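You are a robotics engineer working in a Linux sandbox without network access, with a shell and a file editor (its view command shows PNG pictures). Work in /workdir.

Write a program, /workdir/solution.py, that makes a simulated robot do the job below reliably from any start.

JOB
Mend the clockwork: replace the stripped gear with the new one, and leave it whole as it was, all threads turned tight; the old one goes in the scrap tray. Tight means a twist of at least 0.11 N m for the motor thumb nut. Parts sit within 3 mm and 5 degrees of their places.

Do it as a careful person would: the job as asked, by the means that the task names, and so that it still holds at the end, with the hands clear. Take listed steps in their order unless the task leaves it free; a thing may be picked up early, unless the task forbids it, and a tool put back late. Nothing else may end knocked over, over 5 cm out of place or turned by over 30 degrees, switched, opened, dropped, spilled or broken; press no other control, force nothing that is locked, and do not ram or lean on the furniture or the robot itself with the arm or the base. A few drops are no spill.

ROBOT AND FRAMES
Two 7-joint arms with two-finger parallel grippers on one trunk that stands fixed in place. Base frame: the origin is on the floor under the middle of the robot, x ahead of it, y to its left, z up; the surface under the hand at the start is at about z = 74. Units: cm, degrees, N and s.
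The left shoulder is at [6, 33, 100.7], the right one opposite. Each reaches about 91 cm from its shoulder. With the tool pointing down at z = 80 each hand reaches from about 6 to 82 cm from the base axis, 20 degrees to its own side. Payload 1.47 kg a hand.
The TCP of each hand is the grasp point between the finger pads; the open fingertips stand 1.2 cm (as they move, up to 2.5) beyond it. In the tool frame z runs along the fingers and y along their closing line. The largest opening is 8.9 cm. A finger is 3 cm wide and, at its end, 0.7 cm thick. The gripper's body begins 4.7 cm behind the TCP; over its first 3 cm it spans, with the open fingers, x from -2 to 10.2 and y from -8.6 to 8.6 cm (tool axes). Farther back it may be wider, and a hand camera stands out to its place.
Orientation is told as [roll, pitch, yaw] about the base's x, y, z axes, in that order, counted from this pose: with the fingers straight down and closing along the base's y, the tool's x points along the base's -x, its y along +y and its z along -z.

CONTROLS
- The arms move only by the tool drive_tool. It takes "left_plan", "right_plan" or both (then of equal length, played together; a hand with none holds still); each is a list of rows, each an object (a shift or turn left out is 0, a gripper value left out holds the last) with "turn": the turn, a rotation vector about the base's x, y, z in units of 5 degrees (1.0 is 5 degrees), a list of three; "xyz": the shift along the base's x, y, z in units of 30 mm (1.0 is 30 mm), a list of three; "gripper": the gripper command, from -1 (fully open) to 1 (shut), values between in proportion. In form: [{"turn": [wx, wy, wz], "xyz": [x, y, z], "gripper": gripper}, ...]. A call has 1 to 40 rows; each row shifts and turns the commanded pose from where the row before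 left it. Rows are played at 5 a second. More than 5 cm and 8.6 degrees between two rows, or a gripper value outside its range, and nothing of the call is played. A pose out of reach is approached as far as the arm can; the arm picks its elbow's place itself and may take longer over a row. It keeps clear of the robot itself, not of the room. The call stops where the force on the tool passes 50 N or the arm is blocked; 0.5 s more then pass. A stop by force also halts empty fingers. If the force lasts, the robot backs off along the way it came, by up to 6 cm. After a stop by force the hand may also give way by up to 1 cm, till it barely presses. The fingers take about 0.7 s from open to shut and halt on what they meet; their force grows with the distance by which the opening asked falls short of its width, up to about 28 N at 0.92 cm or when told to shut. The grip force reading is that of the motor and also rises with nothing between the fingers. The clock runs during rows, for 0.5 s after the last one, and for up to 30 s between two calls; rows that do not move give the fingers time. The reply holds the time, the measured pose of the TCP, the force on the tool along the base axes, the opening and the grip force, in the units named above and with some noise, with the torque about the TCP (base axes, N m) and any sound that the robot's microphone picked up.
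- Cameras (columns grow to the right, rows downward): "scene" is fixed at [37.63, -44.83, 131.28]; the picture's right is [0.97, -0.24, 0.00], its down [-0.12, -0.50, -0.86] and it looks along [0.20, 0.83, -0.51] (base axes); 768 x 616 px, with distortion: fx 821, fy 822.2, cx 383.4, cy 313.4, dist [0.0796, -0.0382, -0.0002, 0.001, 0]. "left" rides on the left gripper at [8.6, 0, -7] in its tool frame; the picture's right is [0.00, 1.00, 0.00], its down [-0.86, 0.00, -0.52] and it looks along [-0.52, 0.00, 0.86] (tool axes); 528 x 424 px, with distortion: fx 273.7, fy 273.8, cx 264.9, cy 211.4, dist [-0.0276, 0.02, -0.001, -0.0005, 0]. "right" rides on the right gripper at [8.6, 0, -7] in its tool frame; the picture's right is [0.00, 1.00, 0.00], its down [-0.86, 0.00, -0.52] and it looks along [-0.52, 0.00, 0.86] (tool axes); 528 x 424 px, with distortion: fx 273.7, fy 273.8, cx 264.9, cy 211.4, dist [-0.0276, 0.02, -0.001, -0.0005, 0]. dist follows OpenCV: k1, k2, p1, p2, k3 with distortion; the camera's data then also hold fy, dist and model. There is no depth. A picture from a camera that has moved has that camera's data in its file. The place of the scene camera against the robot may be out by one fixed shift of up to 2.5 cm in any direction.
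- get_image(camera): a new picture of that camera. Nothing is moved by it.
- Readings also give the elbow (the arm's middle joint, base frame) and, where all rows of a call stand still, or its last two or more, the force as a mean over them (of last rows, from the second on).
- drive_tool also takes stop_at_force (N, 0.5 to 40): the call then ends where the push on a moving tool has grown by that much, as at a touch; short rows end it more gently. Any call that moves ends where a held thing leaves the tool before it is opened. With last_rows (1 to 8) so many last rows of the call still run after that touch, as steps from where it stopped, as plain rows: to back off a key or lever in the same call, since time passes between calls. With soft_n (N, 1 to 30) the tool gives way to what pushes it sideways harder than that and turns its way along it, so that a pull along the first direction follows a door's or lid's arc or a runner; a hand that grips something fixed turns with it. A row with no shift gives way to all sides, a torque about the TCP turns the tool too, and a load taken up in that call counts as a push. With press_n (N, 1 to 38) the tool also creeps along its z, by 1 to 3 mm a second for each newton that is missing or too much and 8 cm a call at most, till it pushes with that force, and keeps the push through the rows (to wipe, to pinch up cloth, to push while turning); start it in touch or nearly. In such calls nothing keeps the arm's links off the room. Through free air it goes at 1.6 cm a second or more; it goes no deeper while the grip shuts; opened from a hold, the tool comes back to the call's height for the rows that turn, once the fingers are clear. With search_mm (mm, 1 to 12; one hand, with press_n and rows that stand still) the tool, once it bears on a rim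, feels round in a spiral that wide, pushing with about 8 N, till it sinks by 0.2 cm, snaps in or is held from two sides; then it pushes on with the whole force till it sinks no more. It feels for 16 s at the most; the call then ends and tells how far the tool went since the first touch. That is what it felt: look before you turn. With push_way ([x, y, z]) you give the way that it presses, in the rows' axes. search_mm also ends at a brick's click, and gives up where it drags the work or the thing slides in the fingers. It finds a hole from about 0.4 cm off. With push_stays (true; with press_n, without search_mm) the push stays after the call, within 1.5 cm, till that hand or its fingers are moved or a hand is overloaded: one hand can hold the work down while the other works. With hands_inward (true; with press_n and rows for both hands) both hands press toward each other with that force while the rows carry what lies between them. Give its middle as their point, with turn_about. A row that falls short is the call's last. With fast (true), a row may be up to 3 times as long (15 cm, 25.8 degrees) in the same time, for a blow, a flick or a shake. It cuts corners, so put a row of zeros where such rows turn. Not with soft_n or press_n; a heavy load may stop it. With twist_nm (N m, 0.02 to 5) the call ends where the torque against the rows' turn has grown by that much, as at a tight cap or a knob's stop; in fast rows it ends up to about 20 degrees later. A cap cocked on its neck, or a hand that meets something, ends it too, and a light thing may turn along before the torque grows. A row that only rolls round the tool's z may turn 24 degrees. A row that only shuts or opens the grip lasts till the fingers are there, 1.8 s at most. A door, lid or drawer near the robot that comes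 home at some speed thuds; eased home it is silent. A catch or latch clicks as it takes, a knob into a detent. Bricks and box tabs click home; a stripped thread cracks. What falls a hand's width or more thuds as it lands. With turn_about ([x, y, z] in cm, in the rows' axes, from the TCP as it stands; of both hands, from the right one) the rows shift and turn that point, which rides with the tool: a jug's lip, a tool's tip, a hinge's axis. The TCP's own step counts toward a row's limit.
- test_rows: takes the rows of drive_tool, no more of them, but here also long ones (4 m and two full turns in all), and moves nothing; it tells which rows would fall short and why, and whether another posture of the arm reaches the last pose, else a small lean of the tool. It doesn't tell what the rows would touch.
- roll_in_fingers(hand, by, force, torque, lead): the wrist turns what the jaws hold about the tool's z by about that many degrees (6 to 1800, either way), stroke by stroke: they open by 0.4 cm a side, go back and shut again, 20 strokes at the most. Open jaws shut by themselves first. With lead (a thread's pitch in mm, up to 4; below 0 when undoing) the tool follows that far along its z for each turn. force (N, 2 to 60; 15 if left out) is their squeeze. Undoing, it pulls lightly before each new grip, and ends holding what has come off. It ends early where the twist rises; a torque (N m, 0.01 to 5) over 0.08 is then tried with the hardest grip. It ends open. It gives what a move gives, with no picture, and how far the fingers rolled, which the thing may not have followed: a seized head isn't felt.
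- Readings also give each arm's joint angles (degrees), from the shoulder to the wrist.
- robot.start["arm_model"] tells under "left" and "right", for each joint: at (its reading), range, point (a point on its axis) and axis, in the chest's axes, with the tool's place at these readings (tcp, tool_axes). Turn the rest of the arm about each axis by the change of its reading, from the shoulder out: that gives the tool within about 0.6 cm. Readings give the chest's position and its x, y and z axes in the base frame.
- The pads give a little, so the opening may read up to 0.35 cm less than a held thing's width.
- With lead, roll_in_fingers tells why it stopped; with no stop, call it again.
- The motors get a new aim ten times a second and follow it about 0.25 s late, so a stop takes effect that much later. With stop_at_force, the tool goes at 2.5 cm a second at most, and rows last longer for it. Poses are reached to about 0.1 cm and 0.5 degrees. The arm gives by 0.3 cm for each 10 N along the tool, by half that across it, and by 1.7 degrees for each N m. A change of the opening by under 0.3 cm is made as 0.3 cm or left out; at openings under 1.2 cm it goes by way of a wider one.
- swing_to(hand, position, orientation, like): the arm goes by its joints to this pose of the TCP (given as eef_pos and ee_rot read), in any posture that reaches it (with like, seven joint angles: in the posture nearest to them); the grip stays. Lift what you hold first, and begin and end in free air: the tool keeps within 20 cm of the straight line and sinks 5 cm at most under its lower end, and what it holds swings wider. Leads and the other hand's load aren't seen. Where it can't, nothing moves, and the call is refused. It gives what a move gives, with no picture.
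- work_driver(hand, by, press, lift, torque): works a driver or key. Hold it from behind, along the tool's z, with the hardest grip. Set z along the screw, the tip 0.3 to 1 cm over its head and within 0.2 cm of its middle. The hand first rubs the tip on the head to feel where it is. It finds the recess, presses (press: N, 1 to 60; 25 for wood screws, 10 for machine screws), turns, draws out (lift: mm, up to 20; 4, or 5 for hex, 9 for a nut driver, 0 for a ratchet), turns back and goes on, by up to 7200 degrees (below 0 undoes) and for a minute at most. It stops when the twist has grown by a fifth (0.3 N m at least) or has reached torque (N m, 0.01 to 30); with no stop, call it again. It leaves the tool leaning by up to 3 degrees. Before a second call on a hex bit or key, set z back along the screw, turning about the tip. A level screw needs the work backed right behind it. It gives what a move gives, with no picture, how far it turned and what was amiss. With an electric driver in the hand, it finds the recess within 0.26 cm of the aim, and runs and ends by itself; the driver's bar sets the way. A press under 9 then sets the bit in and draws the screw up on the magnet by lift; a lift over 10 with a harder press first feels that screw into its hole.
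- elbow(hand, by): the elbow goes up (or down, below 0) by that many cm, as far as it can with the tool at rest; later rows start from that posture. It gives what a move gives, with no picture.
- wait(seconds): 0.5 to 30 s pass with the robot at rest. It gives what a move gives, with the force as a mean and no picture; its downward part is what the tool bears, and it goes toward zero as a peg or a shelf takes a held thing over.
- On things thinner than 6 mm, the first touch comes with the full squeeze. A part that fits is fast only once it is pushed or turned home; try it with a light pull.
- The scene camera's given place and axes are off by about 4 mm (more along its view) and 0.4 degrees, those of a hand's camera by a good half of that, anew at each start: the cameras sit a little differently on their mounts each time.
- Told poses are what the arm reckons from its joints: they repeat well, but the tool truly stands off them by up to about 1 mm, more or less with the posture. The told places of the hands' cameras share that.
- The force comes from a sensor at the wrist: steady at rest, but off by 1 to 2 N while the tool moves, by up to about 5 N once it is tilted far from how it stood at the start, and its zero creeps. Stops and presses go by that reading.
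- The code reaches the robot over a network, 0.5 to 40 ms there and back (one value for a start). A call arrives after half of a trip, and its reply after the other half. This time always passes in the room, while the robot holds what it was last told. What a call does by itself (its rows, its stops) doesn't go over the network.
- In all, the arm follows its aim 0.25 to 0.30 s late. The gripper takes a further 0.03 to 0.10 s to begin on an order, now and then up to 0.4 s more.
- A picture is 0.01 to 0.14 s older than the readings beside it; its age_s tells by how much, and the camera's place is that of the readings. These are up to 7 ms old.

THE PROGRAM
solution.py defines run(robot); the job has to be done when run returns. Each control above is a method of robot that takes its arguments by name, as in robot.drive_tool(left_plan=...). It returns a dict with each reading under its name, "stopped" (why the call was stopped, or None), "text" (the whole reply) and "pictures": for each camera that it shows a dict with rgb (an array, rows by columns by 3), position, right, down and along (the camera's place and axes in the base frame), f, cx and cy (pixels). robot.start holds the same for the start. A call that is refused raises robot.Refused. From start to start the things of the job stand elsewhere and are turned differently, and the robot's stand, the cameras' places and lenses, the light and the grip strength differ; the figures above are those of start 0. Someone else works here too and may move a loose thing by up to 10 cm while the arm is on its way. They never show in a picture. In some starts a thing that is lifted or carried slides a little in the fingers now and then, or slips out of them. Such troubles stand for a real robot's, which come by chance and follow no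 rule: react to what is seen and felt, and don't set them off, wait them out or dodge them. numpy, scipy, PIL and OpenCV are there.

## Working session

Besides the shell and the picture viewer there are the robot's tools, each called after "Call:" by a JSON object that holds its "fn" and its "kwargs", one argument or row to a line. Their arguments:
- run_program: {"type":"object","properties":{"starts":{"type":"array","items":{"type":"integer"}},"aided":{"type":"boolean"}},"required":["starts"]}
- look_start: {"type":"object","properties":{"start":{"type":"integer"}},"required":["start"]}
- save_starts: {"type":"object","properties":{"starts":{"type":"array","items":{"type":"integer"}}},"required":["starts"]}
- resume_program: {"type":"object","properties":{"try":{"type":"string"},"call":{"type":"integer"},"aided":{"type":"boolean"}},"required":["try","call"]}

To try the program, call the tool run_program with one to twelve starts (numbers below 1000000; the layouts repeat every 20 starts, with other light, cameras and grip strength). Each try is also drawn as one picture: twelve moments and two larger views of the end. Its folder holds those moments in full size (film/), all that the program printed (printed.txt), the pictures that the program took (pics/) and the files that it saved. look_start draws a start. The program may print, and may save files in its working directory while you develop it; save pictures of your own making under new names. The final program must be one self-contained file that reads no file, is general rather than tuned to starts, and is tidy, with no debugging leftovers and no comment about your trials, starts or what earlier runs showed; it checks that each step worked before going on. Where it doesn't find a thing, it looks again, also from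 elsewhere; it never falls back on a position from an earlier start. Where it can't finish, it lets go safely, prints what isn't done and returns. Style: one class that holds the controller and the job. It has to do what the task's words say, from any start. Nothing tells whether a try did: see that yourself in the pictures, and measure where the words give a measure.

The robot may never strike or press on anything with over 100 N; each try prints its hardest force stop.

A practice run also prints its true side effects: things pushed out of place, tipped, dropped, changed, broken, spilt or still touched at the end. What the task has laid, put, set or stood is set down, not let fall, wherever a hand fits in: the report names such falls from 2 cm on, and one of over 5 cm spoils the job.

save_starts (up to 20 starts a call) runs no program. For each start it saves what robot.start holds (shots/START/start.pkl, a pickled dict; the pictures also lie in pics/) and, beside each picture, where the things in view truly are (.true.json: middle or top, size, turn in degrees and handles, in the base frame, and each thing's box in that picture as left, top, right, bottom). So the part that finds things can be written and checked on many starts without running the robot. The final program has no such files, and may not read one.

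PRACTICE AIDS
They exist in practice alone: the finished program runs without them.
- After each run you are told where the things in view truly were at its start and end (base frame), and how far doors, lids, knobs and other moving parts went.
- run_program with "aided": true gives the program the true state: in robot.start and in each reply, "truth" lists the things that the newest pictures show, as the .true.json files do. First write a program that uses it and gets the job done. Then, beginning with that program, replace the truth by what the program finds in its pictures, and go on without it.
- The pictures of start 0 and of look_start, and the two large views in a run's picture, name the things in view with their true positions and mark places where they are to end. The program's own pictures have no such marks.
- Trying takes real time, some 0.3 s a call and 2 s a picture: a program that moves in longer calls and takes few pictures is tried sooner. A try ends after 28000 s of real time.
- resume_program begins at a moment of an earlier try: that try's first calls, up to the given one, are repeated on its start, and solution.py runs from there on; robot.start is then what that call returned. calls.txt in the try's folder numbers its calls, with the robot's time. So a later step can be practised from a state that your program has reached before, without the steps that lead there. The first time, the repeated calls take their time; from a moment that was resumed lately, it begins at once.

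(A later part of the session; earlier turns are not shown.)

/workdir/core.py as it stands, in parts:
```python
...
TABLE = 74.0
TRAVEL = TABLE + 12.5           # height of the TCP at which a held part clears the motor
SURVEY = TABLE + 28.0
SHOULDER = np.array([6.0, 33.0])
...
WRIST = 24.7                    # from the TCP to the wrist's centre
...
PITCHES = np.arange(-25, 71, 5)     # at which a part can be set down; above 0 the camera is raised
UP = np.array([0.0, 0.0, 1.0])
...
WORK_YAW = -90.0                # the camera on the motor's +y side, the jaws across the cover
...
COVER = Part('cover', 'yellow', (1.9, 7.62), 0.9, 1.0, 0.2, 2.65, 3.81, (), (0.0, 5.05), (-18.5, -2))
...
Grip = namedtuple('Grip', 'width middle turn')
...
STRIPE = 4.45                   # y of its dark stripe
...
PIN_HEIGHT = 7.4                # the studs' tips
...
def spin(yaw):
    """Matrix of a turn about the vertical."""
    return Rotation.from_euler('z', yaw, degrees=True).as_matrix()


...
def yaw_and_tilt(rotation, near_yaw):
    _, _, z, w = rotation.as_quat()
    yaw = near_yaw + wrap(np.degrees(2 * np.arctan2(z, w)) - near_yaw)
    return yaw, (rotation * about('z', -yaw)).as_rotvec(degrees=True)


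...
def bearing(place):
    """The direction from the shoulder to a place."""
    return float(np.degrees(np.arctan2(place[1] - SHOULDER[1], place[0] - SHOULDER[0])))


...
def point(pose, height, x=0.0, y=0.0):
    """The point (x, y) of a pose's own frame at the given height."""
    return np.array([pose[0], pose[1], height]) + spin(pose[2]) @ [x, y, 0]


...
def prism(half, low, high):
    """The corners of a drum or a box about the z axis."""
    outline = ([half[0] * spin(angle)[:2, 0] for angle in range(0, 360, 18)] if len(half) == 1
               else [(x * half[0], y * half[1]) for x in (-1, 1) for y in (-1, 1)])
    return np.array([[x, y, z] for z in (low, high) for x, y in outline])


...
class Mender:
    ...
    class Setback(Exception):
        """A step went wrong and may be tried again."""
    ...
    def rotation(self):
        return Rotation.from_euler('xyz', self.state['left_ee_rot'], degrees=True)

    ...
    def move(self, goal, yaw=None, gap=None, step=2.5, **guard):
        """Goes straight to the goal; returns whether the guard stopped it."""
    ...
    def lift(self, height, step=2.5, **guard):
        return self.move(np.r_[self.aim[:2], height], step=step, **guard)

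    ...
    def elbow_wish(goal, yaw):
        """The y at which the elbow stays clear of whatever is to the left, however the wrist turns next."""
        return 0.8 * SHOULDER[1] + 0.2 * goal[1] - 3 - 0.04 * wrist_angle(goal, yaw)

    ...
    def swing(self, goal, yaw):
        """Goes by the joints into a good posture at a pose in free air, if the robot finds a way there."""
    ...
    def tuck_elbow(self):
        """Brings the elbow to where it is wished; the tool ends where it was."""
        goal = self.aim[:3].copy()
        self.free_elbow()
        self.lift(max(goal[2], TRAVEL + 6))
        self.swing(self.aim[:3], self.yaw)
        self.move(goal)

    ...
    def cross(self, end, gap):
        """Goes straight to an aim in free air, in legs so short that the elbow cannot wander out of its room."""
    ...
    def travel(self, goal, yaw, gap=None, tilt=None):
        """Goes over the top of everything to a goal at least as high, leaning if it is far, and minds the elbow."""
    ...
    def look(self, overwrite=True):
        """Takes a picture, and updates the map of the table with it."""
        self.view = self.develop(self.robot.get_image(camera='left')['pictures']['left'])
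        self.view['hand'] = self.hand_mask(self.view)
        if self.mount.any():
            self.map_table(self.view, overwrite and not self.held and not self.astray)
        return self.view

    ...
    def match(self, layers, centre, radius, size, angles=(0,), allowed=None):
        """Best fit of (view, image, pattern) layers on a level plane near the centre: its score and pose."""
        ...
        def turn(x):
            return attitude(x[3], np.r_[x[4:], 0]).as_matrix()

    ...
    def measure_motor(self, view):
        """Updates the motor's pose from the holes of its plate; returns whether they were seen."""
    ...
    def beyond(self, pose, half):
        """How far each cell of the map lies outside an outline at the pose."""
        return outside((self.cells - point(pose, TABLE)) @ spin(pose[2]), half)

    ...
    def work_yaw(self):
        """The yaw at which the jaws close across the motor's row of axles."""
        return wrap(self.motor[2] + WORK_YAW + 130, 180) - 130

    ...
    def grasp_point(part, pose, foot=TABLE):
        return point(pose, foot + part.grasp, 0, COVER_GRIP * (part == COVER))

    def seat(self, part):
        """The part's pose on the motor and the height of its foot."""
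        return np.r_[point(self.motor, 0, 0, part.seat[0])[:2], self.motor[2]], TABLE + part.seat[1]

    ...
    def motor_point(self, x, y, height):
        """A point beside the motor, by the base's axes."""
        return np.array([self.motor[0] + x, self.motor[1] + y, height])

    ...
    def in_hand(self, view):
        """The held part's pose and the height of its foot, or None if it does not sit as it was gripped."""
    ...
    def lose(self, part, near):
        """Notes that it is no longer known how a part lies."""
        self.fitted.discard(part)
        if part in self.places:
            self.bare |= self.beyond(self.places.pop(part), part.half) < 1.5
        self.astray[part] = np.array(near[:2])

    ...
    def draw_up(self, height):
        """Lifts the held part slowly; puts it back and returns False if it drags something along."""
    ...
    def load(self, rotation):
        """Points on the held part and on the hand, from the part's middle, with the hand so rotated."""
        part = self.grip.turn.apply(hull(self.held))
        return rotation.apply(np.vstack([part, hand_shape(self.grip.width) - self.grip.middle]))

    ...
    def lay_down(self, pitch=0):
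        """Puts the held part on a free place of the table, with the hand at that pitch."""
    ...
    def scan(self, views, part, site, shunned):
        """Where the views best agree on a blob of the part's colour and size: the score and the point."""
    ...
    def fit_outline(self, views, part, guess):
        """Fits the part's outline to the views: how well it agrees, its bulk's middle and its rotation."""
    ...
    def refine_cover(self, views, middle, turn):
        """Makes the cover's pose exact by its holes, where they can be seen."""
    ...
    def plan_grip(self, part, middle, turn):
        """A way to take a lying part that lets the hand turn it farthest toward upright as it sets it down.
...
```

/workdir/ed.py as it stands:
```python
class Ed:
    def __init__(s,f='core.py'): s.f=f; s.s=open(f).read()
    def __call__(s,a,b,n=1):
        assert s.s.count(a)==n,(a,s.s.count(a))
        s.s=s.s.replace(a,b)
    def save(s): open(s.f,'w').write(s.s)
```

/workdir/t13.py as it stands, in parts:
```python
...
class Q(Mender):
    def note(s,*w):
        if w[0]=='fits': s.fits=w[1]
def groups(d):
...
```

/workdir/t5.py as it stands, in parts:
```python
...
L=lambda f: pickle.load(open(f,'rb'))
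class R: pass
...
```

Call:
{"fn": "resume_program", "kwargs": {
  "try": "026_start12",
  "call": 305,
  "aided": true
}}

```text
start 12: the program ran to its end; ended at 551 s after 49 calls; force stops 0; side effects: none; picture: runs/028_start12/film.png
truly, at the start (base frame, cm): red spring barrel middle [49.1, 14.2, 77.5], turned -90.0 degrees; steel double gear middle [45.3, 14.2, 78.5], turned -90.0 degrees; new gear middle [49.7, 28.2, 75.1], turned 141.0 degrees; green governor middle [45.3, 8.3, 79.0], turned -90.0 degrees; yellow motor cover middle [45.3, 11.6, 79.6], turned -90.0 degrees; motor winder middle [49.1, 14.2, 80.5], turned -90.0 degrees; motor thumb nut middle [45.3, 17.8, 80.8], turned -90.0 degrees; motor thumb nut middle [45.3, 5.4, 80.8], turned -90.0 degrees; stripped gear middle [45.3, 11.2, 78.8], turned -90.0 degrees; scrap tray top [36.0, 31.0, 74.4], turned 162.0 degrees; motor base middle [45.3, 11.6, 77.7], turned -90.0 degrees; red wheelset middle [52.3, -15.9, 76.6], turned -90.0 degrees; boiler collar middle [43.3, -14.5, 74.4], turned -90.0 degrees; green boiler middle [35.8, -17.7, 76.3], turned -90.0 degrees; red wheelset middle [52.3, -21.5, 76.6], turned -90.0 degrees; boiler collar middle [43.3, -20.7, 74.4], turned -90.0 degrees
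truly, at the end (base frame, cm): red spring barrel middle [49.1, 14.2, 77.5], turned -90.0 degrees; steel double gear middle [45.3, 14.2, 78.5], turned -90.0 degrees; new gear middle [45.3, 11.2, 78.8], turned 141.0 degrees; green governor middle [45.3, 8.3, 79.0], turned -90.0 degrees; yellow motor cover middle [38.4, 11.0, 75.4], turned -90.0 degrees; motor thumb nut middle [37.4, -2.4, 74.6], turned 122.0 degrees; motor thumb nut middle [44.6, -0.1, 74.6], turned 145.0 degrees; stripped gear middle [36.3, 31.0, 75.5], turned -93.0 degrees; motor base middle [45.3, 11.6, 77.7], turned -90.0 degrees; scrap tray middle [36.0, 31.0, 75.1], turned 162.0 degrees; boiler collar middle [43.3, -14.5, 74.4], turned -90.0 degrees; red buffer beam middle [27.8, -14.0, 74.5], turned -90.0 degrees; engine frame middle [30.3, -46.5, 78.5], turned -90.0 degrees; green boiler middle [35.8, -17.7, 76.3], turned -90.0 degrees; red wheelset middle [52.3, -15.9, 76.6], turned -90.0 degrees; roof screw middle [34.8, -63.9, 75.2], turned -90.0 degrees
([40.8, 11.1, 76.4], 3) ([39.8, 11.0, 75.9], 19)
([39.8, 11.0, 75.9], 19) ([38.4, 11.0, 75.4], 30)
-2 [2.5, 25.1, 129.19] [0.41, 21.4, 127.49] [-40.9, -26.6, 74.2, 141.6, 33.7, 51.5, 17.4] clock: 547.6
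left_eef_pos: [37.51, 11.15, 86.48]
left_ee_rot: [0.1, -0.2, -171.5]
left_ft_force: [-1
-2 [0.41, 21.4, 127.49] [-1.6, 17.89, 125.2] [-45.8, -35.5, 77.5, 140.5, 42.9, 56.9, 10.5] clock: 548.6
left_eef_pos: [37.5, 11.15, 86.48]
left_ee_rot: [0.1, -0.2, -171.6]
left_ft_force: [-1.
3 [-1.6, 17.89, 125.2] [0.81, 22.19, 128.02] [-39.5, -24.7, 73.0, 141.8, 31.6, 50.5, 19.0] clock: 549.6
left_eef_pos: [37.5, 11.16, 86.46]
left_ee_rot: [0.1, -0.3, -171.5]
left_ft_force: [-0.
-1 [0.81, 22.19, 128.02] [0.2, 21.2, 127.41] [-41.2, -27.1, 74.4, 141.5, 34.3, 51.8, 16.9] clock: 550.5
left_eef_pos: [37.51, 11.16, 86.49]
left_ee_rot: [0.1, -0.2, -171.5]
left_ft_force: [-1
```

```bash
cd /workdir && d=$(ls -d runs/* | tail -1); grep -A8 "> drag" $d/log.txt | cut -c1-190; python3 mk.py dev/x.py runs/026_start5/069_*.pkl
```

```text
   > drag [-4.  0.  0.] [40.835 11.131 79.419] -172.11932259701425 0.0
#17 move/cross/travel 495.3 [40.81, 11.11, 86.47] [-0.1, 0.2, -172.2] F [-1.3, 0.5, 0.2] T 0.0 g 0.0 21.3 el 27 j7 30  
#18 move/lower/drag 502.1 [40.83, 11.07, 79.44] [-0.1, 0.2, -172.1] F [-1.1, 0.5, 0.9] T 0.0 g 0.0 22.0 el 21 j7 20 stopped in row 31 (left hand): the force on the tool changed by as much as
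#19 move/lower/drag 503.1 [40.84, 11.05, 79.44] [-0.1, 0.2, -172.2] F [-1.0, 0.4, 1.0] T 0.0 g 0.0 21.9 el 21 j7 20 stopped in row 2 (left hand): the force on the tool changed by as much as 
#20 move/drag/MAIN 504.1 [40.91, 11.03, 79.41] [0.2, -0.1, -172.1] F [-2.6, 1.5, 5.7] T 0.02 g 0.0 22.1 el 21 j7 19  
#21 move/drag/MAIN 506.8 [36.8, 11.08, 79.29] [0.2, -0.2, -172.2] F [-1.0, 0.5, 0.4] T 0.0 g 0.0 21.2 el 25 j7 28  
#22 move/lift/MAIN 508.2 [36.82, 11.05, 86.43] [0.2, -0.2, -172.1] F [-1.1, 0.3, 0.1] T -0.01 g 0.0 20.8 el 25 j7 24  
#23 set_jaws/MAIN/_run_code 509.6 [36.82, 11.05, 86.44] [0.2, -0.3, -172.1] F [-1.1, 0.2, 0.2] T -0.01 g 8.87 0.0 el 25 j7 24  
#24 PIC 6 tr/MAIN/_run_code
--
   > drag [-4.  0.  0.] [41.466 11.052 79.45 ] -171.7514807451042 0.10382518611996956
#34 move/cross/travel 526.0 [38.67, 10.45, 86.48] [0.2, -0.1, 120.9] F [-1.1, 0.4, 0.2] T 0.0 g 0.0 22.7 el 28 j7 -32  
#35 move/cross/travel 528.6 [41.47, 11.07, 86.5] [0.1, -0.2, -171.4] F [-1.1, 0.5, 0.2] T 0.0 g 0.0 22.9 el 29 j7 37  
#36 move/lift/tuck_elbow 530.0 [41.45, 10.95, 92.46] [0.1, -0.2, -171.5] F [-0.9, 0.2, 0.1] T 0.0 g 0.0 22.9 el 26 j7 28  
#37 swing/tuck_elbow/travel 530.9 [41.44, 10.98, 92.46] [0.1, -0.2, -171.6] F [-0.9, -0.1, 0.2] T 0.0 g 0.0 22.8 el 25 j7 24  
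#38 move/tuck_elbow/travel 532.2 [41.47, 11.11, 86.55] [-0.1, 0.2, -171.6] F [-0.8, 0.4, 0.2] T 0.0 g 0.0 22.4 el 27 j7 32  
#39 move/lower/drag 539.0 [41.49, 11.14, 79.47] [-0.2, 0.2, -171.6] F [-0.8, 0.2, 0.3] T 0.0 g 0.0 22.3 el 21 j7 19 stopped in row 31 (left hand): the force on the tool changed by as much as
#40 move/lower/drag 540.0 [41.51, 11.14, 79.46] [-0.2, 0.2, -171.6] F [-1.5, 0.3, 0.8] T 0.0 g 0.0 22.1 el 21 j7 19 stopped in row 2 (left hand): the force on the tool changed by as much as 
#41 move/drag/MAIN 541.0 [41.57, 11.11, 79.43] [0.1, -0.3, -171.5] F [-2.1, 1.1, 5.6] T -0.02 g 0.0 22.0 el 21 j7 19  
```

Call:
{"fn": "resume_program", "kwargs": {
  "try": "026_start5",
  "call": 525,
  "aided": true
}}

```text
start 5: the program ran to its end; ended at 951 s after 40 calls; force stops 0; side effects: none; picture: runs/029_start5/film.png
truly, at the start (base frame, cm): red spring barrel middle [59.1, 14.2, 77.5], turned -90.0 degrees; steel double gear middle [55.3, 14.2, 78.5], turned -90.0 degrees; new gear middle [36.8, 25.2, 75.1], turned -147.0 degrees; yellow motor cover middle [55.3, 11.6, 79.6], turned -90.0 degrees; motor winder middle [59.1, 14.2, 80.5], turned -90.0 degrees; motor thumb nut middle [55.3, 17.8, 80.8], turned -90.0 degrees; motor thumb nut middle [55.3, 5.4, 80.8], turned -90.0 degrees; stripped gear middle [55.3, 11.2, 78.8], turned -90.0 degrees; scrap tray top [62.5, 30.8, 74.4], turned -150.0 degrees; green boiler middle [45.8, -17.7, 76.3], turned -90.0 degrees; red buffer beam middle [37.8, -14.0, 74.5], turned -90.0 degrees; boiler collar middle [53.3, -14.5, 74.4], turned -90.0 degrees; boiler collar middle [53.3, -20.7, 74.4], turned -90.0 degrees; red buffer beam middle [37.8, -20.5, 74.5], turned -90.0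 degrees; red wheelset middle [62.3, -15.9, 76.6], turned -90.0 degrees; red wheelset middle [62.3, -21.5, 76.6], turned -90.0 degrees
truly, at the end (base frame, cm): red spring barrel middle [59.1, 14.2, 77.5], turned -90.0 degrees; steel double gear middle [55.3, 14.2, 78.5], turned -90.0 degrees; new gear middle [55.3, 11.3, 78.8], turned -147.0 degrees; yellow motor cover middle [55.2, 11.7, 79.6], turned -90.0 degrees; motor winder middle [59.0, 14.3, 80.5], turned -90.0 degrees; motor thumb nut middle [47.7, -1.4, 74.9], turned -93.0 degrees; motor thumb nut middle [55.3, 5.5, 80.8], turned 124.0 degrees; stripped gear middle [62.7, 31.0, 75.5], turned -91.0 degrees; scrap tray top [62.5, 30.8, 74.4], turned -150.0 degrees; boiler collar middle [53.3, -14.5, 74.4], turned -90.0 degrees; motor base middle [55.2, 11.7, 77.7], turned -90.0 degrees; green boiler middle [45.8, -17.7, 76.3], turned -90.0 degrees; red buffer beam middle [37.8, -14.0, 74.5], turned -90.0 degrees; red wheelset middle [62.3, -15.9, 76.6], turned -90.0 degrees; boiler collar middle [53.3, -20.7, 74.4], turned -90.0 degrees; red buffer beam middle [37.8, -20.5, 74.5], turned -90.0 degrees
([51.6, 1.5, 75.0], 90) ([51.5, -0.4, 74.9], 90)
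([51.5, -0.4, 74.9], 90) ([47.7, -1.4, 74.9], 90)
-2 [14.39, 19.81, 126.0] [11.38, 15.89, 124.49] [-94.2, -30.1, 127.2, 107.7, 28.7, 56.6, -141.2] clock: 948.4
left_eef_pos: [47.57, -1.4, 86.55]
left_ee_rot: [0.0, 0.1, 18.5]
left_ft_force: [-0.1, 
-2 [11.38, 15.89, 124.49] [9.51, 13.0, 122.5] [-86.3, -37.6, 115.9, 106.7, 38.9, 61.2, -147.6] clock: 949.4
left_eef_pos: [47.59, -1.41, 86.56]
left_ee_rot: [0.0, 0.1, 18.5]
left_ft_force: [-0.4,
3 [9.51, 13.0, 122.5] [12.32, 16.99, 125.0] [-98.4, -27.6, 132.6, 108.0, 24.5, 55.2, -138.5] clock: 950.5
left_eef_pos: [47.56, -1.41, 86.53]
left_ee_rot: [0.1, 0.1, 18.5]
left_ft_force: [-0.5,
-1 [12.32, 16.99, 125.0] [11.48, 16.01, 124.49] [-94.6, -29.9, 127.7, 107.7, 28.2, 56.4, -140.9] clock: 951.5
left_eef_pos: [47.57, -1.39, 86.54]
left_ee_rot: [0.1, 0.1, 18.5]
left_ft_force: [-0.1,
```

```bash
cd /workdir && d=$(ls -d runs/* | tail -1); grep -A8 "> drag" $d/log.txt | cut -c1-190
```

```text
   > drag [-0. -4.  0.] [51.689  1.593 78.21 ] -84.5052830088917 0.15145901697466863
#10 move/cross/travel 901.0 [51.68, 1.59, 86.46] [-0.1, 0.3, -84.5] F [-0.3, -1.0, -0.6] T 0.01 g 0.0 20.2 el 11 j7 101  
#11 move/lower/drag 908.6 [51.74, 1.63, 78.25] [0.0, 0.3, -84.5] F [-0.1, -1.1, -0.4] T 0.02 g 0.0 19.9 el 9 j7 97 stopped in row 35 (left hand): the force on the tool changed by as much as 
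#12 move/lower/drag 909.6 [51.75, 1.62, 78.25] [0.0, 0.3, -84.4] F [-0.1, -0.7, -0.3] T 0.02 g 0.0 20.6 el 9 j7 97 stopped in row 2 (left hand): the force on the tool changed by as much as w
#13 move/drag/MAIN 910.5 [51.76, 1.62, 78.24] [-0.1, -0.3, -84.4] F [-0.3, -1.2, 1.5] T 0.03 g 0.0 21.7 el 9 j7 96  
#14 move/drag/MAIN 913.3 [51.7, -2.43, 78.18] [0.3, -0.2, -84.5] F [-1.0, -1.3, 2.6] T 0.02 g 0.0 22.1 el 8 j7 101  
#15 move/lift/MAIN 914.9 [51.71, -2.39, 86.48] [0.3, -0.3, -84.5] F [-0.5, -0.7, -0.9] T 0.02 g 0.0 20.2 el 10 j7 104  
#16 set_jaws/MAIN/_run_code 916.3 [51.69, -2.43, 86.49] [0.3, -0.2, -84.5] F [-0.5, -0.5, -0.9] T 0.02 g 8.88 0.2 el 10 j7 104  
#17 PIC 6 tr/MAIN/_run_code
--
   > drag [-3.864 -1.035  0.   ] [51.465 -0.422 78.095] -341.3201500239105 0.0
#29 move/cross/travel 931.9 [51.4, -0.41, 86.5] [0.0, -0.2, 18.4] F [-0.2, -1.0, -0.5] T 0.02 g 0.0 22.7 el 20 j7 -134  
#30 move/lower/drag 939.5 [51.47, -0.45, 78.24] [0.0, -0.2, 18.5] F [0.1, -1.1, 0.0] T 0.02 g 0.0 22.5 el 16 j7 -139 stopped in row 35 (left hand): the force on the tool changed by as much a
#31 move/lower/drag 940.5 [51.46, -0.45, 78.23] [0.0, -0.2, 18.4] F [-0.1, -1.0, 0.0] T 0.02 g 0.0 22.5 el 16 j7 -139 stopped in row 2 (left hand): the force on the tool changed by as much a
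#32 move/drag/MAIN 941.5 [51.47, -0.46, 78.23] [0.0, -0.2, 18.5] F [-0.6, -0.7, 1.9] T 0.03 g 0.0 22.0 el 16 j7 -139  
#33 move/drag/MAIN 944.2 [47.67, -1.44, 78.23] [-0.1, 0.0, 18.6] F [0.6, -0.7, 3.7] T 0.01 g 0.0 22.8 el 17 j7 -136  
#34 move/lift/MAIN 945.8 [47.56, -1.4, 86.53] [0.1, 0.1, 18.5] F [0.0, -0.7, -0.3] T 0.02 g 0.0 22.6 el 20 j7 -132  
#35 set_jaws/MAIN/_run_code 947.2 [47.58, -1.39, 86.54] [0.1, 0.1, 18.5] F [0.0, -0.9, -0.2] T 0.02 g 8.88 0.1 el 20 j7 -132  
#36 PIC 12 tr/MAIN/_run_code
```

```bash
cd /workdir && python3 - <<'E'
from ed import Ed
rep=Ed()
# elbow
rep('''    def brushes(self, end):''','''    def mind_elbow(self):
        """Keeps the elbow about where it is wished: along its arc while that leads there, else by a swing."""
        elbow, wrist = self.state['left_elbow'][:2], self.position + WRIST * self.rotation.apply(UP)
        outward = elbow[1] - self.elbow_wish(self.aim, self.yaw)
        if outward < -9 and np.linalg.norm(self.lean) < 30:
            self.state = self.robot.elbow(hand='left', by=2)
        elif outward > 2 and (elbow - SHOULDER) @ spin(bearing(wrist))[:2, 1] < -3:
            self.state = self.robot.elbow(hand='left', by=-min(0.4 * outward, 3))
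        elif self.elbow_room < 7 or (outward > 3 and not self.held):
            self.tuck_elbow()

    def brushes(self, end):''')
rep('''            self.move(aim[:3], aim[3], gap)
            if self.elbow_room < 7:
                self.tuck_elbow()
''','''            self.move(aim[:3], aim[3], gap)
            self.mind_elbow()
''')
rep('''        """Goes over the top of everything to a goal at least as high, leaning if it is far, and minds the elbow."""
        if self.aim[2] < TRAVEL - 0.2:
            self.lift(TRAVEL)
''','''        """Goes over the top of everything to a goal at least as high, leaning if it is far."""
        if self.aim[2] < TRAVEL - 0.2:
            self.lift(TRAVEL)
            self.mind_elbow()
''')
rep('''            self.cross(stop, gap)
        outward = self.state['left_elbow'][1] - self.elbow_wish(goal, yaw)
        if np.linalg.norm(tilt) < 30 and outward < -9:
            self.state = self.robot.elbow(hand='left', by=2)
        elif outward > 5 and (not self.held or self.elbow_room < 11):
            self.tuck_elbow()
'''.replace('> 5','> 3'),'''            self.cross(stop, gap)
''')
# motor beside the held cover
rep('''        """Hovers over a part's seat with the motor freshly measured; returns the picture."""
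        for _ in range(4):
            goal = np.r_[self.grasp_point(part, self.seat(part)[0])[:2], TRAVEL]
            self.travel(goal, self.work_yaw() if yaw is None else yaw, gap)
''','''        """Hovers over a part's seat with the motor freshly measured; returns the picture.

        The held cover would hide the motor, and so stays to one side.
        """
        def lookout():
            return np.r_[self.grasp_point(part, self.seat(part)[0])[:2] - [6 * (self.held == COVER), 0], TRAVEL]
        for _ in range(4):
            goal = lookout()
            self.travel(goal, self.work_yaw() if yaw is None else yaw, gap)
''')
rep('''                self.travel(self.motor_point(-4, 0, SURVEY), WORK_YAW)
''','''                self.travel(self.motor_point(-12 if self.held == COVER else -4, 0, SURVEY), WORK_YAW)
''')
rep("elif np.linalg.norm(self.grasp_point(part, self.seat(part)[0])[:2] - goal[:2]) < 1:","elif np.linalg.norm(lookout() - goal) < 1:")
rep('''        self.move(np.r_[self.grasp_point(part, self.seat(part)[0])[:2], hover], yaw)
        view = self.look()
        found = self.in_hand(view)
        if found is None:
            self.lay_down()
            raise self.Setback(f'the {part.name} has shifted in the fingers')
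        if not self.measure_motor(view):
            raise self.Setback('the motor could not be measured')
''','''        self.move(np.r_[self.grasp_point(part, self.seat(part)[0])[:2], TRAVEL], yaw)
        self.lift(hover)
        view = self.look()
        found = self.in_hand(view)
        if found is None:
            self.put_back()
            raise self.Setback(f'the {part.name} has shifted in the fingers')
        if not self.measure_motor(view) and part != COVER:
            raise self.Setback('the motor could not be measured')
''')
rep('''            self.lift(hover, step=0.4)
            self.lay_down()
''','''            self.lift(hover, step=0.4)
            self.put_back()
''')
rep('''        if self.draw_up(TABLE + PIN_HEIGHT + nut.grasp + 0.4):
            self.lay_down()
''','''        if self.draw_up(TABLE + PIN_HEIGHT + nut.grasp + 0.4):
            self.put_back()
''')
rep('''    def scrap(self):''','''    def put_back(self):
        """Lays down a part that does not fit as it is held, to be looked at afresh."""
        self.lose(self.held, self.position)
        self.lay_down()

    def scrap(self):''')
# upside-down cover
rep('''        plate, stripe = (prism(half, part.top, part.top) for half in (part.half, (1.9, 0.3)))
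        shapes = [(plate, 1), (stripe + [0, STRIPE, 0], 2)]
''','''        plate, stripe = (prism(half, part.top, part.top) for half in (part.half, (1.9, 0.3)))
        flanges = [(prism((0, part.half[1]), 0, part.top) + [x, 0, 0], 1) for x in (-1.9, 1.9)]
        shapes = [*flanges, (plate, 1), (stripe + [0, STRIPE, 0], 2)]
''')
rep("            total -= area * (unlikely + (part == COVER and turn[2, 2] < 0.3))\n","            total -= area * unlikely\n")
rep('''        starts = [(heading, 0) for heading in range(0, 360, 30)] if part == COVER else (
            [(0, 0), (0, 180)] + [(heading + tilt, tilt) for tilt in (45, 90, 135) for heading in range(0, 360, 60)])
''','''        starts = [(0, 0), (0, 180)] + [(yaw + tilt, tilt) for tilt in (45, 90, 135) for yaw in range(0, 360, 60)]
        if part == COVER:
            starts = [(yaw, 0) for yaw in range(0, 360, 30)] + [(yaw, 180) for yaw in range(0, 180, 30)]
''')
rep('''                    return self.refine_cover(views, middle, turn) if part == COVER else (middle, turn)
''','''                    holes_up = part == COVER and turn.apply(UP)[2] > 0.5
                    return self.refine_cover(views, middle, turn) if holes_up else (middle, turn)
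''')
rep.save()
E
grep -c "cover" runs/02[236]*/printed.txt | grep -v ":0"; cat > t14.py <<'E'
from t13 import *
if __name__=='__main__':
    jobs=[]
    for d in sorted(glob.glob('runs/01[5-9]*')+glob.glob('runs/02*')):
        g=[x for x in groups(d) if 'cover' in L(x[-1]).get('astray',{})]
        jobs+=[(x,'cover',None) for x in g[:2]]
    with Pool(4) as p:
        for r in p.imap(one,jobs): print(r)
E
python3 t14.py
```

```text
runs/022_start15/printed.txt:2
runs/022_start49/printed.txt:2
runs/023_start0/printed.txt:2
runs/023_start1/printed.txt:2
runs/023_start26/printed.txt:3
runs/023_start27/printed.txt:2
runs/023_start29/printed.txt:2
runs/023_start3/printed.txt:3
runs/023_start9/printed.txt:2
runs/026_start10/printed.txt:4
runs/026_start11/printed.txt:10
runs/026_start12/printed.txt:10
runs/026_start13/printed.txt:2
runs/026_start18/printed.txt:10
runs/026_start29/printed.txt:1
runs/026_start5/printed.txt:3
runs/026_start56/printed.txt:2
runs/026_start6/printed.txt:2
runs/026_start9/printed.txt:2
015_start24/024 cover n4 scan 0.67 agr 0.91 c [36.94 19.59 74.48] tilt   0 low 73.97 | 0 err [ 0.04 -0.01 -0.02] | (4002, 1) [(3352, 171)] 1.7s
015_start24/032 cover n4 scan 0.70 agr 0.86 c [41.53 16.13 74.46] tilt   0 low 73.91 | 0 err [ 0.03  0.03 -0.04] | (3157, 1) [(2668, 180)] 1.6s
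019_start40/063 cover n4 scan 0.48 agr 0.93 c [65.22 11.55 79.54] tilt   0 low 79.03 | 0 err [-0.08 -0.05 -0.06] | (2805, 4) [(2298, 177)] 1.8s
019_start44/017 cover n4 scan 0.47 agr 0.95 c [55.25 21.48 79.57] tilt   0 low 79.06 | 0 err [ 0.05  0.08 -0.03] | (2865, 0) [(2348, 177)] 1.7s
022_start15/012 cover n4 scan 0.47 agr 0.95 c [50.34 16.56 79.56] tilt   0 low 79.05 | 0 err [ 0.04 -0.04 -0.04] | (2875, 4) [(2344, 178)] 1.8s
022_start49/039 cover n4 scan 0.68 agr 0.90 c [26.69  9.8  74.51] tilt   0 low 74.00 | 0 err [-0.01  0.1   0.01] | (3854, 4) [(3183, 176)] 1.7s
023_start0/016_ cover n4 scan 0.44 agr 0.92 c [65.32 11.51 79.56] tilt   0 low 79.06 | 0 err [ 0.02  0.01 -0.04] | (2721, 3) [(2207, 179)] 1.9s
023_start1/016_ cover n4 scan 0.46 agr 0.92 c [55.3  11.61 79.56] tilt   0 low 79.05 | 0 err [-0.    0.01 -0.04] | (2582, 2) [(2107, 177)] 1.8s
023_start26/017 cover n4 scan 0.46 agr 0.91 c [55.11 11.67 79.57] tilt   0 low 79.06 | 0 err [-0.09 -0.03 -0.03] | (2797, 7) [(2284, 178)] 1.8s
023_start26/022 cover n4 scan 0.66 agr 0.93 c [42.76 10.14 74.48] tilt   0 low 73.97 | 0 err [-0.04  0.04 -0.02] | (4238, 3) [(3539, 175)] 1.6s
023_start27/020 cover n4 scan 0.48 agr 0.93 c [55.19 11.66 79.51] tilt   0 low 79.01 | 0 err [-0.11 -0.04 -0.09] | (2721, 1) [(2226, 178)] 1.8s
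023_start29/020 cover n4 scan 0.45 agr 0.90 c [45.37 11.46 79.59] tilt   0 low 79.09 | 0 err [ 0.07 -0.04 -0.01] | (2339, 4) [(1949, 179)] 1.8s
023_start3/012_ cover n4 scan 0.48 agr 0.93 c [45.38 11.59 79.56] tilt   0 low 79.05 | 0 err [-0.02 -0.01 -0.04] | (2728, 2) [(2203, 174)] 1.8s
023_start3/036_ cover n4 scan 0.69 agr 0.91 c [31.11  5.68 74.47] tilt   0 low 73.93 | 0 err [ 0.01 -0.02 -0.03] | (3264, 1) [(2817, 171)] 1.6s
023_start9/012_ cover n4 scan 0.46 agr 0.90 c [45.24 11.63 79.55] tilt   0 low 79.04 | 0 err [-0.06  0.03 -0.05] | (2358, 4) [(1974, 179)] 1.8s
026_start10/012 cover n4 scan 0.45 agr 0.89 c [65.23 11.61 79.54] tilt   0 low 79.03 | 0 err [-0.07  0.01 -0.06] | (2376, 4) [(1973, 174)] 1.7s
026_start10/043 cover n4 scan 0.67 agr 0.89 c [50.92 10.06 74.48] tilt   0 low 73.96 | 0 err [ 0.02 -0.04 -0.02] | (4019, 1) [(3443, 175)] 1.7s
026_start11/034 cover n4 scan 0.68 agr 0.95 c [46.08 15.65 74.51] tilt   0 low 73.98 | 0 err [-0.02  0.05  0.01] | (3926, 4) [(3346, 154)] 1.7s
026_start11/038 cover n4 scan 0.68 agr 0.97 c [46.09 15.65 74.5 ] tilt   0 low 73.98 | 0 err [-0.01  0.05 -0.  ] | (4339, 1) [(3704, 158)] 1.6s
026_start12/031 cover n4 scan 0.68 agr 0.98 c [40.86 11.14 76.4 ] tilt   2 low 75.80 | 3 err [0.06 0.04 0.  ] | (4207, 5) [(3597, 171)] 1.7s
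026_start12/035 cover n4 scan 0.63 agr 0.96 c [40.86 11.14 76.4 ] tilt   2 low 75.81 | 3 err [0.06 0.04 0.  ] | (4256, 0) [(3663, 166)] 1.8s
026_start13/012 cover n4 scan 0.47 agr 0.93 c [45.26 16.58 79.53] tilt   0 low 79.02 | 0 err [-0.04 -0.02 -0.07] | (2755, 5) [(2220, 179)] 1.7s
026_start18/016 cover n4 scan 0.64 agr 0.93 c [37.83  9.08 74.56] tilt 179 low 74.05 | 180 err [-0.07 -0.02  0.06] | (3722, 179) [(3112, 1)] 1.8s
026_start29/043 cover n4 scan 0.65 agr 0.88 c [33.07 17.51 74.49] tilt   0 low 73.97 | 0 err [ 0.07  0.01 -0.01] | (2213, 2) [(2059, 165)] 1.4s
026_start5/012_ cover n4 scan 0.47 agr 0.92 c [55.33 11.68 79.59] tilt   0 low 79.07 | 0 err [-0.07 -0.02 -0.01] | (2695, 3) [(2200, 179)] 1.8s
026_start5/050_ cover n4 scan 0.67 agr 0.89 c [36.94  9.56 74.52] tilt   0 low 73.99 | 0 err [-0.06  0.06  0.02] | (3911, 6) [(3371, 172)] 1.8s
026_start56/016 cover n4 scan 0.46 agr 0.92 c [45.27 11.56 79.58] tilt   0 low 79.07 | 0 err [-0.03 -0.04 -0.02] | (2396, 3) [(2002, 179)] 1.8s
026_start6/044_ cover n4 scan 0.68 agr 0.91 c [36.2   5.41 74.45] tilt   0 low 73.94 | 0 err [ 0.1   0.01 -0.05] | (4065, 1) [(3434, 176)] 1.8s
026_start9/029_ cover n4 scan 0.67 agr 0.91 c [26.78  9.53 74.51] tilt   0 low 74.00 | 0 err [-0.02  0.03  0.01] | (3863, 1) [(3251, 172)] 1.9s
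027_start11/001 cover n4 scan 0.69 agr 0.95 c [46.08 15.65 74.49] tilt   0 low 73.98 | 0 err [-0.02  0.05 -0.01] | (4167, 6) [(3581, 179)] 1.6s
027_start11/007 cover n4 scan 0.66 agr 0.86 c [42.37 15.68 74.48] tilt   0 low 73.97 | 0 err [-0.03 -0.02 -0.02] | (4008, 14) [(3713, 176)] 1.7s
028_start12/001 cover n4 scan 0.68 agr 0.98 c [40.86 11.13 76.42] tilt   2 low 75.83 | 3 err [0.06 0.03 0.02] | (4211, 7) [(3569, 161)] 1.7s
028_start12/007 cover n4 scan 0.65 agr 0.94 c [39.82 11.06 75.88] tilt  18 low 74.80 | 19 err [ 0.02  0.06 -0.02] | (4243, 15) [(3718, 154)] 1.7s
```

```bash
cd /workdir && python3 - <<'E'
from ed import Ed
rep=Ed()
rep('''        Returns the hand's rotation at the part, the grip, and the hand's pitch for setting it down.
''','''        Returns how crowded the hand is at the part, its rotation there, the grip, and its pitch for setting down.
''')
rep('''        points = np.array([middle + rotation.apply(hand) - rotation.apply(holds)[:, None] for rotation, _, _ in plans])
        costs = np.array([costs for _, _, costs in plans]) + 8 * self.crowding(points - 0.12 * UP, part, 0.15)[:, None]
''','''        if not plans:
            return np.inf, None, None, None
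        points = np.array([middle + rotation.apply(hand) - rotation.apply(holds)[:, None] for rotation, _, _ in plans])
        crowding = self.crowding(points - 0.12 * UP, part, 0.15)
        costs = np.array([costs for _, _, costs in plans]) + 8 * crowding[:, None]
''')
rep("        self.note('plan', round(costs[best].min(), 2),","        self.note('plan', round(costs[best].min(), 2), round(crowding[best, hold], 2),")
rep("        return rotation, Grip(width, holds[hold], in_hand), PITCHES[pitch]","        return crowding[best, hold], rotation, Grip(width, holds[hold], in_hand), PITCHES[pitch]")
rep.save()
E
cat > t15.py <<'E'
from t13 import *
def cases(d):
    out=[];cur=[];log=open(d+'/log.txt').read().split('\n')
    for i,l in enumerate(log):
        k=re.match(r'#\d+ PIC (\d+) circle',l)
        if k: cur.append(glob.glob(d+'/%03d_*'%int(k.group(1)))[0])
        elif '> scan' in l and cur: last=cur; cur=[]
        elif '> plan' in l:
            nxt=[x for x in log[i:] if 'SETBACK' in x or 'set down' in x]
            out.append((last,nxt[0].strip()[:50] if nxt else ''))
    return out
def two(a):
    files,res=a
    o,m,v=load(files[-1],Q); part=list(m.astray)[0]
    os_=[L(f) for f in files]; views=[view(m,x) for x in os_]
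    site=np.mean([x['state']['left_eef_pos'] for x in os_],0)[:2]
    s,g=m.scan(views,part,site,[]); a,mid,turn=m.fit_outline(views,part,g)
    if part==COVER: mid,turn=m.refine_cover(views,mid,turn)
    yaw,tilt=yaw_and_tilt(turn,0); m.free|=m.on_table&(m.beyond(np.r_[mid[:2],yaw*(part==COVER)],part.half)<2)
    m.setbacks=min(m.setbacks,1); c=m.plan_grip(part,mid,turn)
    return c[0],'%s %s %s tilt %d %s'%(files[0][5:20],part.name[:8],mid-point(m.motor,TABLE),np.linalg.norm(tilt),res)
if __name__=='__main__':
    jobs=[]
    for d in sorted(glob.glob('runs/02[236]*')): jobs+=cases(d)
    with Pool(4) as p: R=p.map(two,jobs)
    R.sort(); print(len(R))
    for c,r in R:
        if c>0.01 or 'SETB' in r: print(round(c,2),r)
E
time python3 t15.py
```

```text
62
0.0 023_start26/055 first th [  8.73 -13.07   0.53] tilt 175 > SETBACK the first thumb nut slipped out of the f
0.0 023_start29/045 second t [-0.84  3.88  6.82] tilt 4 > SETBACK the fingers met something on their way t
0.0 023_start29/049 second t [-0.83  3.92  6.83] tilt 4 > SETBACK the fingers met something on their way t
0.0 023_start29/053 second t [-0.84  3.92  6.84] tilt 3 > SETBACK the fingers met something on their way t
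0.0 023_start29/057 second t [-0.86  3.98  6.79] tilt 4 > SETBACK the fingers met something on their way t
0.0 023_start56/054 second t [ -3.04 -10.47   0.88] tilt 93 > SETBACK the arm fell short of its goal
0.0 023_start56/058 second t [ -7.99 -14.14   0.86] tilt 90 > SETBACK the arm fell short of its goal
0.0 023_start56/062 second t [ -7.92 -14.14   0.86] tilt 91 > SETBACK the arm fell short of its goal
0.0 023_start56/066 second t [ -7.93 -13.97   0.85] tilt 90 > SETBACK the second thumb nut slipped out of the 
0.0 023_start56/074 second t [-14.98  -8.35   0.88] tilt 91 > SETBACK the arm fell short of its goal
0.0 023_start56/078 second t [ -7.92 -14.02   0.85] tilt 90 > SETBACK the arm fell short of its goal
0.0 026_start6/019_ second t [-3.2  -2.04  2.62] tilt 0 > SETBACK the second thumb nut slipped out of the 
0.0 023_start29/061 second t [-0.86  3.94  6.78] tilt 4 > SETBACK the fingers met something on their way t
0.01 023_start26/056 first th [  5.23 -15.04   0.5 ] tilt 177 > set down -0.08
0.01 026_start5/018_ governor [-9.19 -2.05  0.61] tilt 178 > set down 0.1
0.02 023_start29/065 second t [-0.84  3.97  6.8 ] tilt 3 > set down -0.25
0.02 023_start56/070 second t [ -8.73 -10.8    0.46] tilt 179 > set down -0.02
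0.02 023_start56/050 second t [-14.58 -12.3    0.46] tilt 179 > set down -0.02
0.03 026_start7/055_ first th [ -3.7  -14.34   0.47] tilt 179 > set down -0.1
0.52 026_start5/078_ second t [ -3.52 -10.19   0.92] tilt 90 > SETBACK the fingers met something on their way t
0.53 026_start5/082_ second t [ -3.52 -10.18   0.96] tilt 91 > SETBACK the fingers met something on their way t
0.54 026_start5/070_ second t [ -3.52 -10.17   0.93] tilt 89 > SETBACK the fingers met something on their way t
0.54 026_start5/090_ second t [ -3.53 -10.16   0.92] tilt 92 > SETBACK the fingers met something on their way t
0.55 026_start5/074_ second t [ -3.55 -10.16   0.92] tilt 91 > SETBACK the fingers met something on their way t
0.57 026_start5/086_ second t [ -3.54 -10.15   0.89] tilt 90 > SETBACK the fingers met something on their way t
0.61 026_start5/066_ second t [ -3.53 -10.12   0.93] tilt 90 > SETBACK the fingers met something on their way t
0.96 026_start12/047 cover [-4.52 -0.53  2.81] tilt 2 > SETBACK the fingers met something on their way t
0.96 026_start12/043 cover [-4.5  -0.5   2.81] tilt 2 > SETBACK the fingers met something on their way t
0.96 026_start12/055 cover [-4.51 -0.52  2.8 ] tilt 2 > SETBACK the fingers met something on their way t
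0.96 026_start12/031 cover [-4.5  -0.47  2.8 ] tilt 2 > SETBACK the fingers met something on their way t
0.97 026_start12/035 cover [-4.51 -0.5   2.8 ] tilt 2 > SETBACK the fingers met something on their way t
0.97 026_start12/051 cover [-4.5  -0.49  2.8 ] tilt 2 > SETBACK the fingers met something on their way t
0.98 026_start12/039 cover [-4.51 -0.5   2.79] tilt 2 > SETBACK the fingers met something on their way t
1.42 026_start11/046 cover [-9.11 -1.02  0.9 ] tilt 0 > SETBACK the fingers met something on their way t
1.43 026_start11/050 cover [-9.1 -1.   0.9] tilt 0 > SETBACK the fingers met something on their way t
1.44 026_start11/054 cover [-9.09 -0.95  0.92] tilt 0 > SETBACK the fingers met something on their way t
1.46 026_start11/038 cover [-9.07 -1.01  0.9 ] tilt 0 > SETBACK the fingers met something on their way t
1.46 026_start11/034 cover [-9.07 -1.01  0.91] tilt 0 > SETBACK the fingers met something on their way t
1.47 026_start11/042 cover [-9.06 -1.04  0.89] tilt 0 > SETBACK the fingers met something on their way t
1.47 026_start11/058 cover [-9.06 -1.02  0.9 ] tilt 0 > SETBACK the fingers met something on their way t
real	2m9.721s
user	3m54.401s
sys	0m16.452s
```

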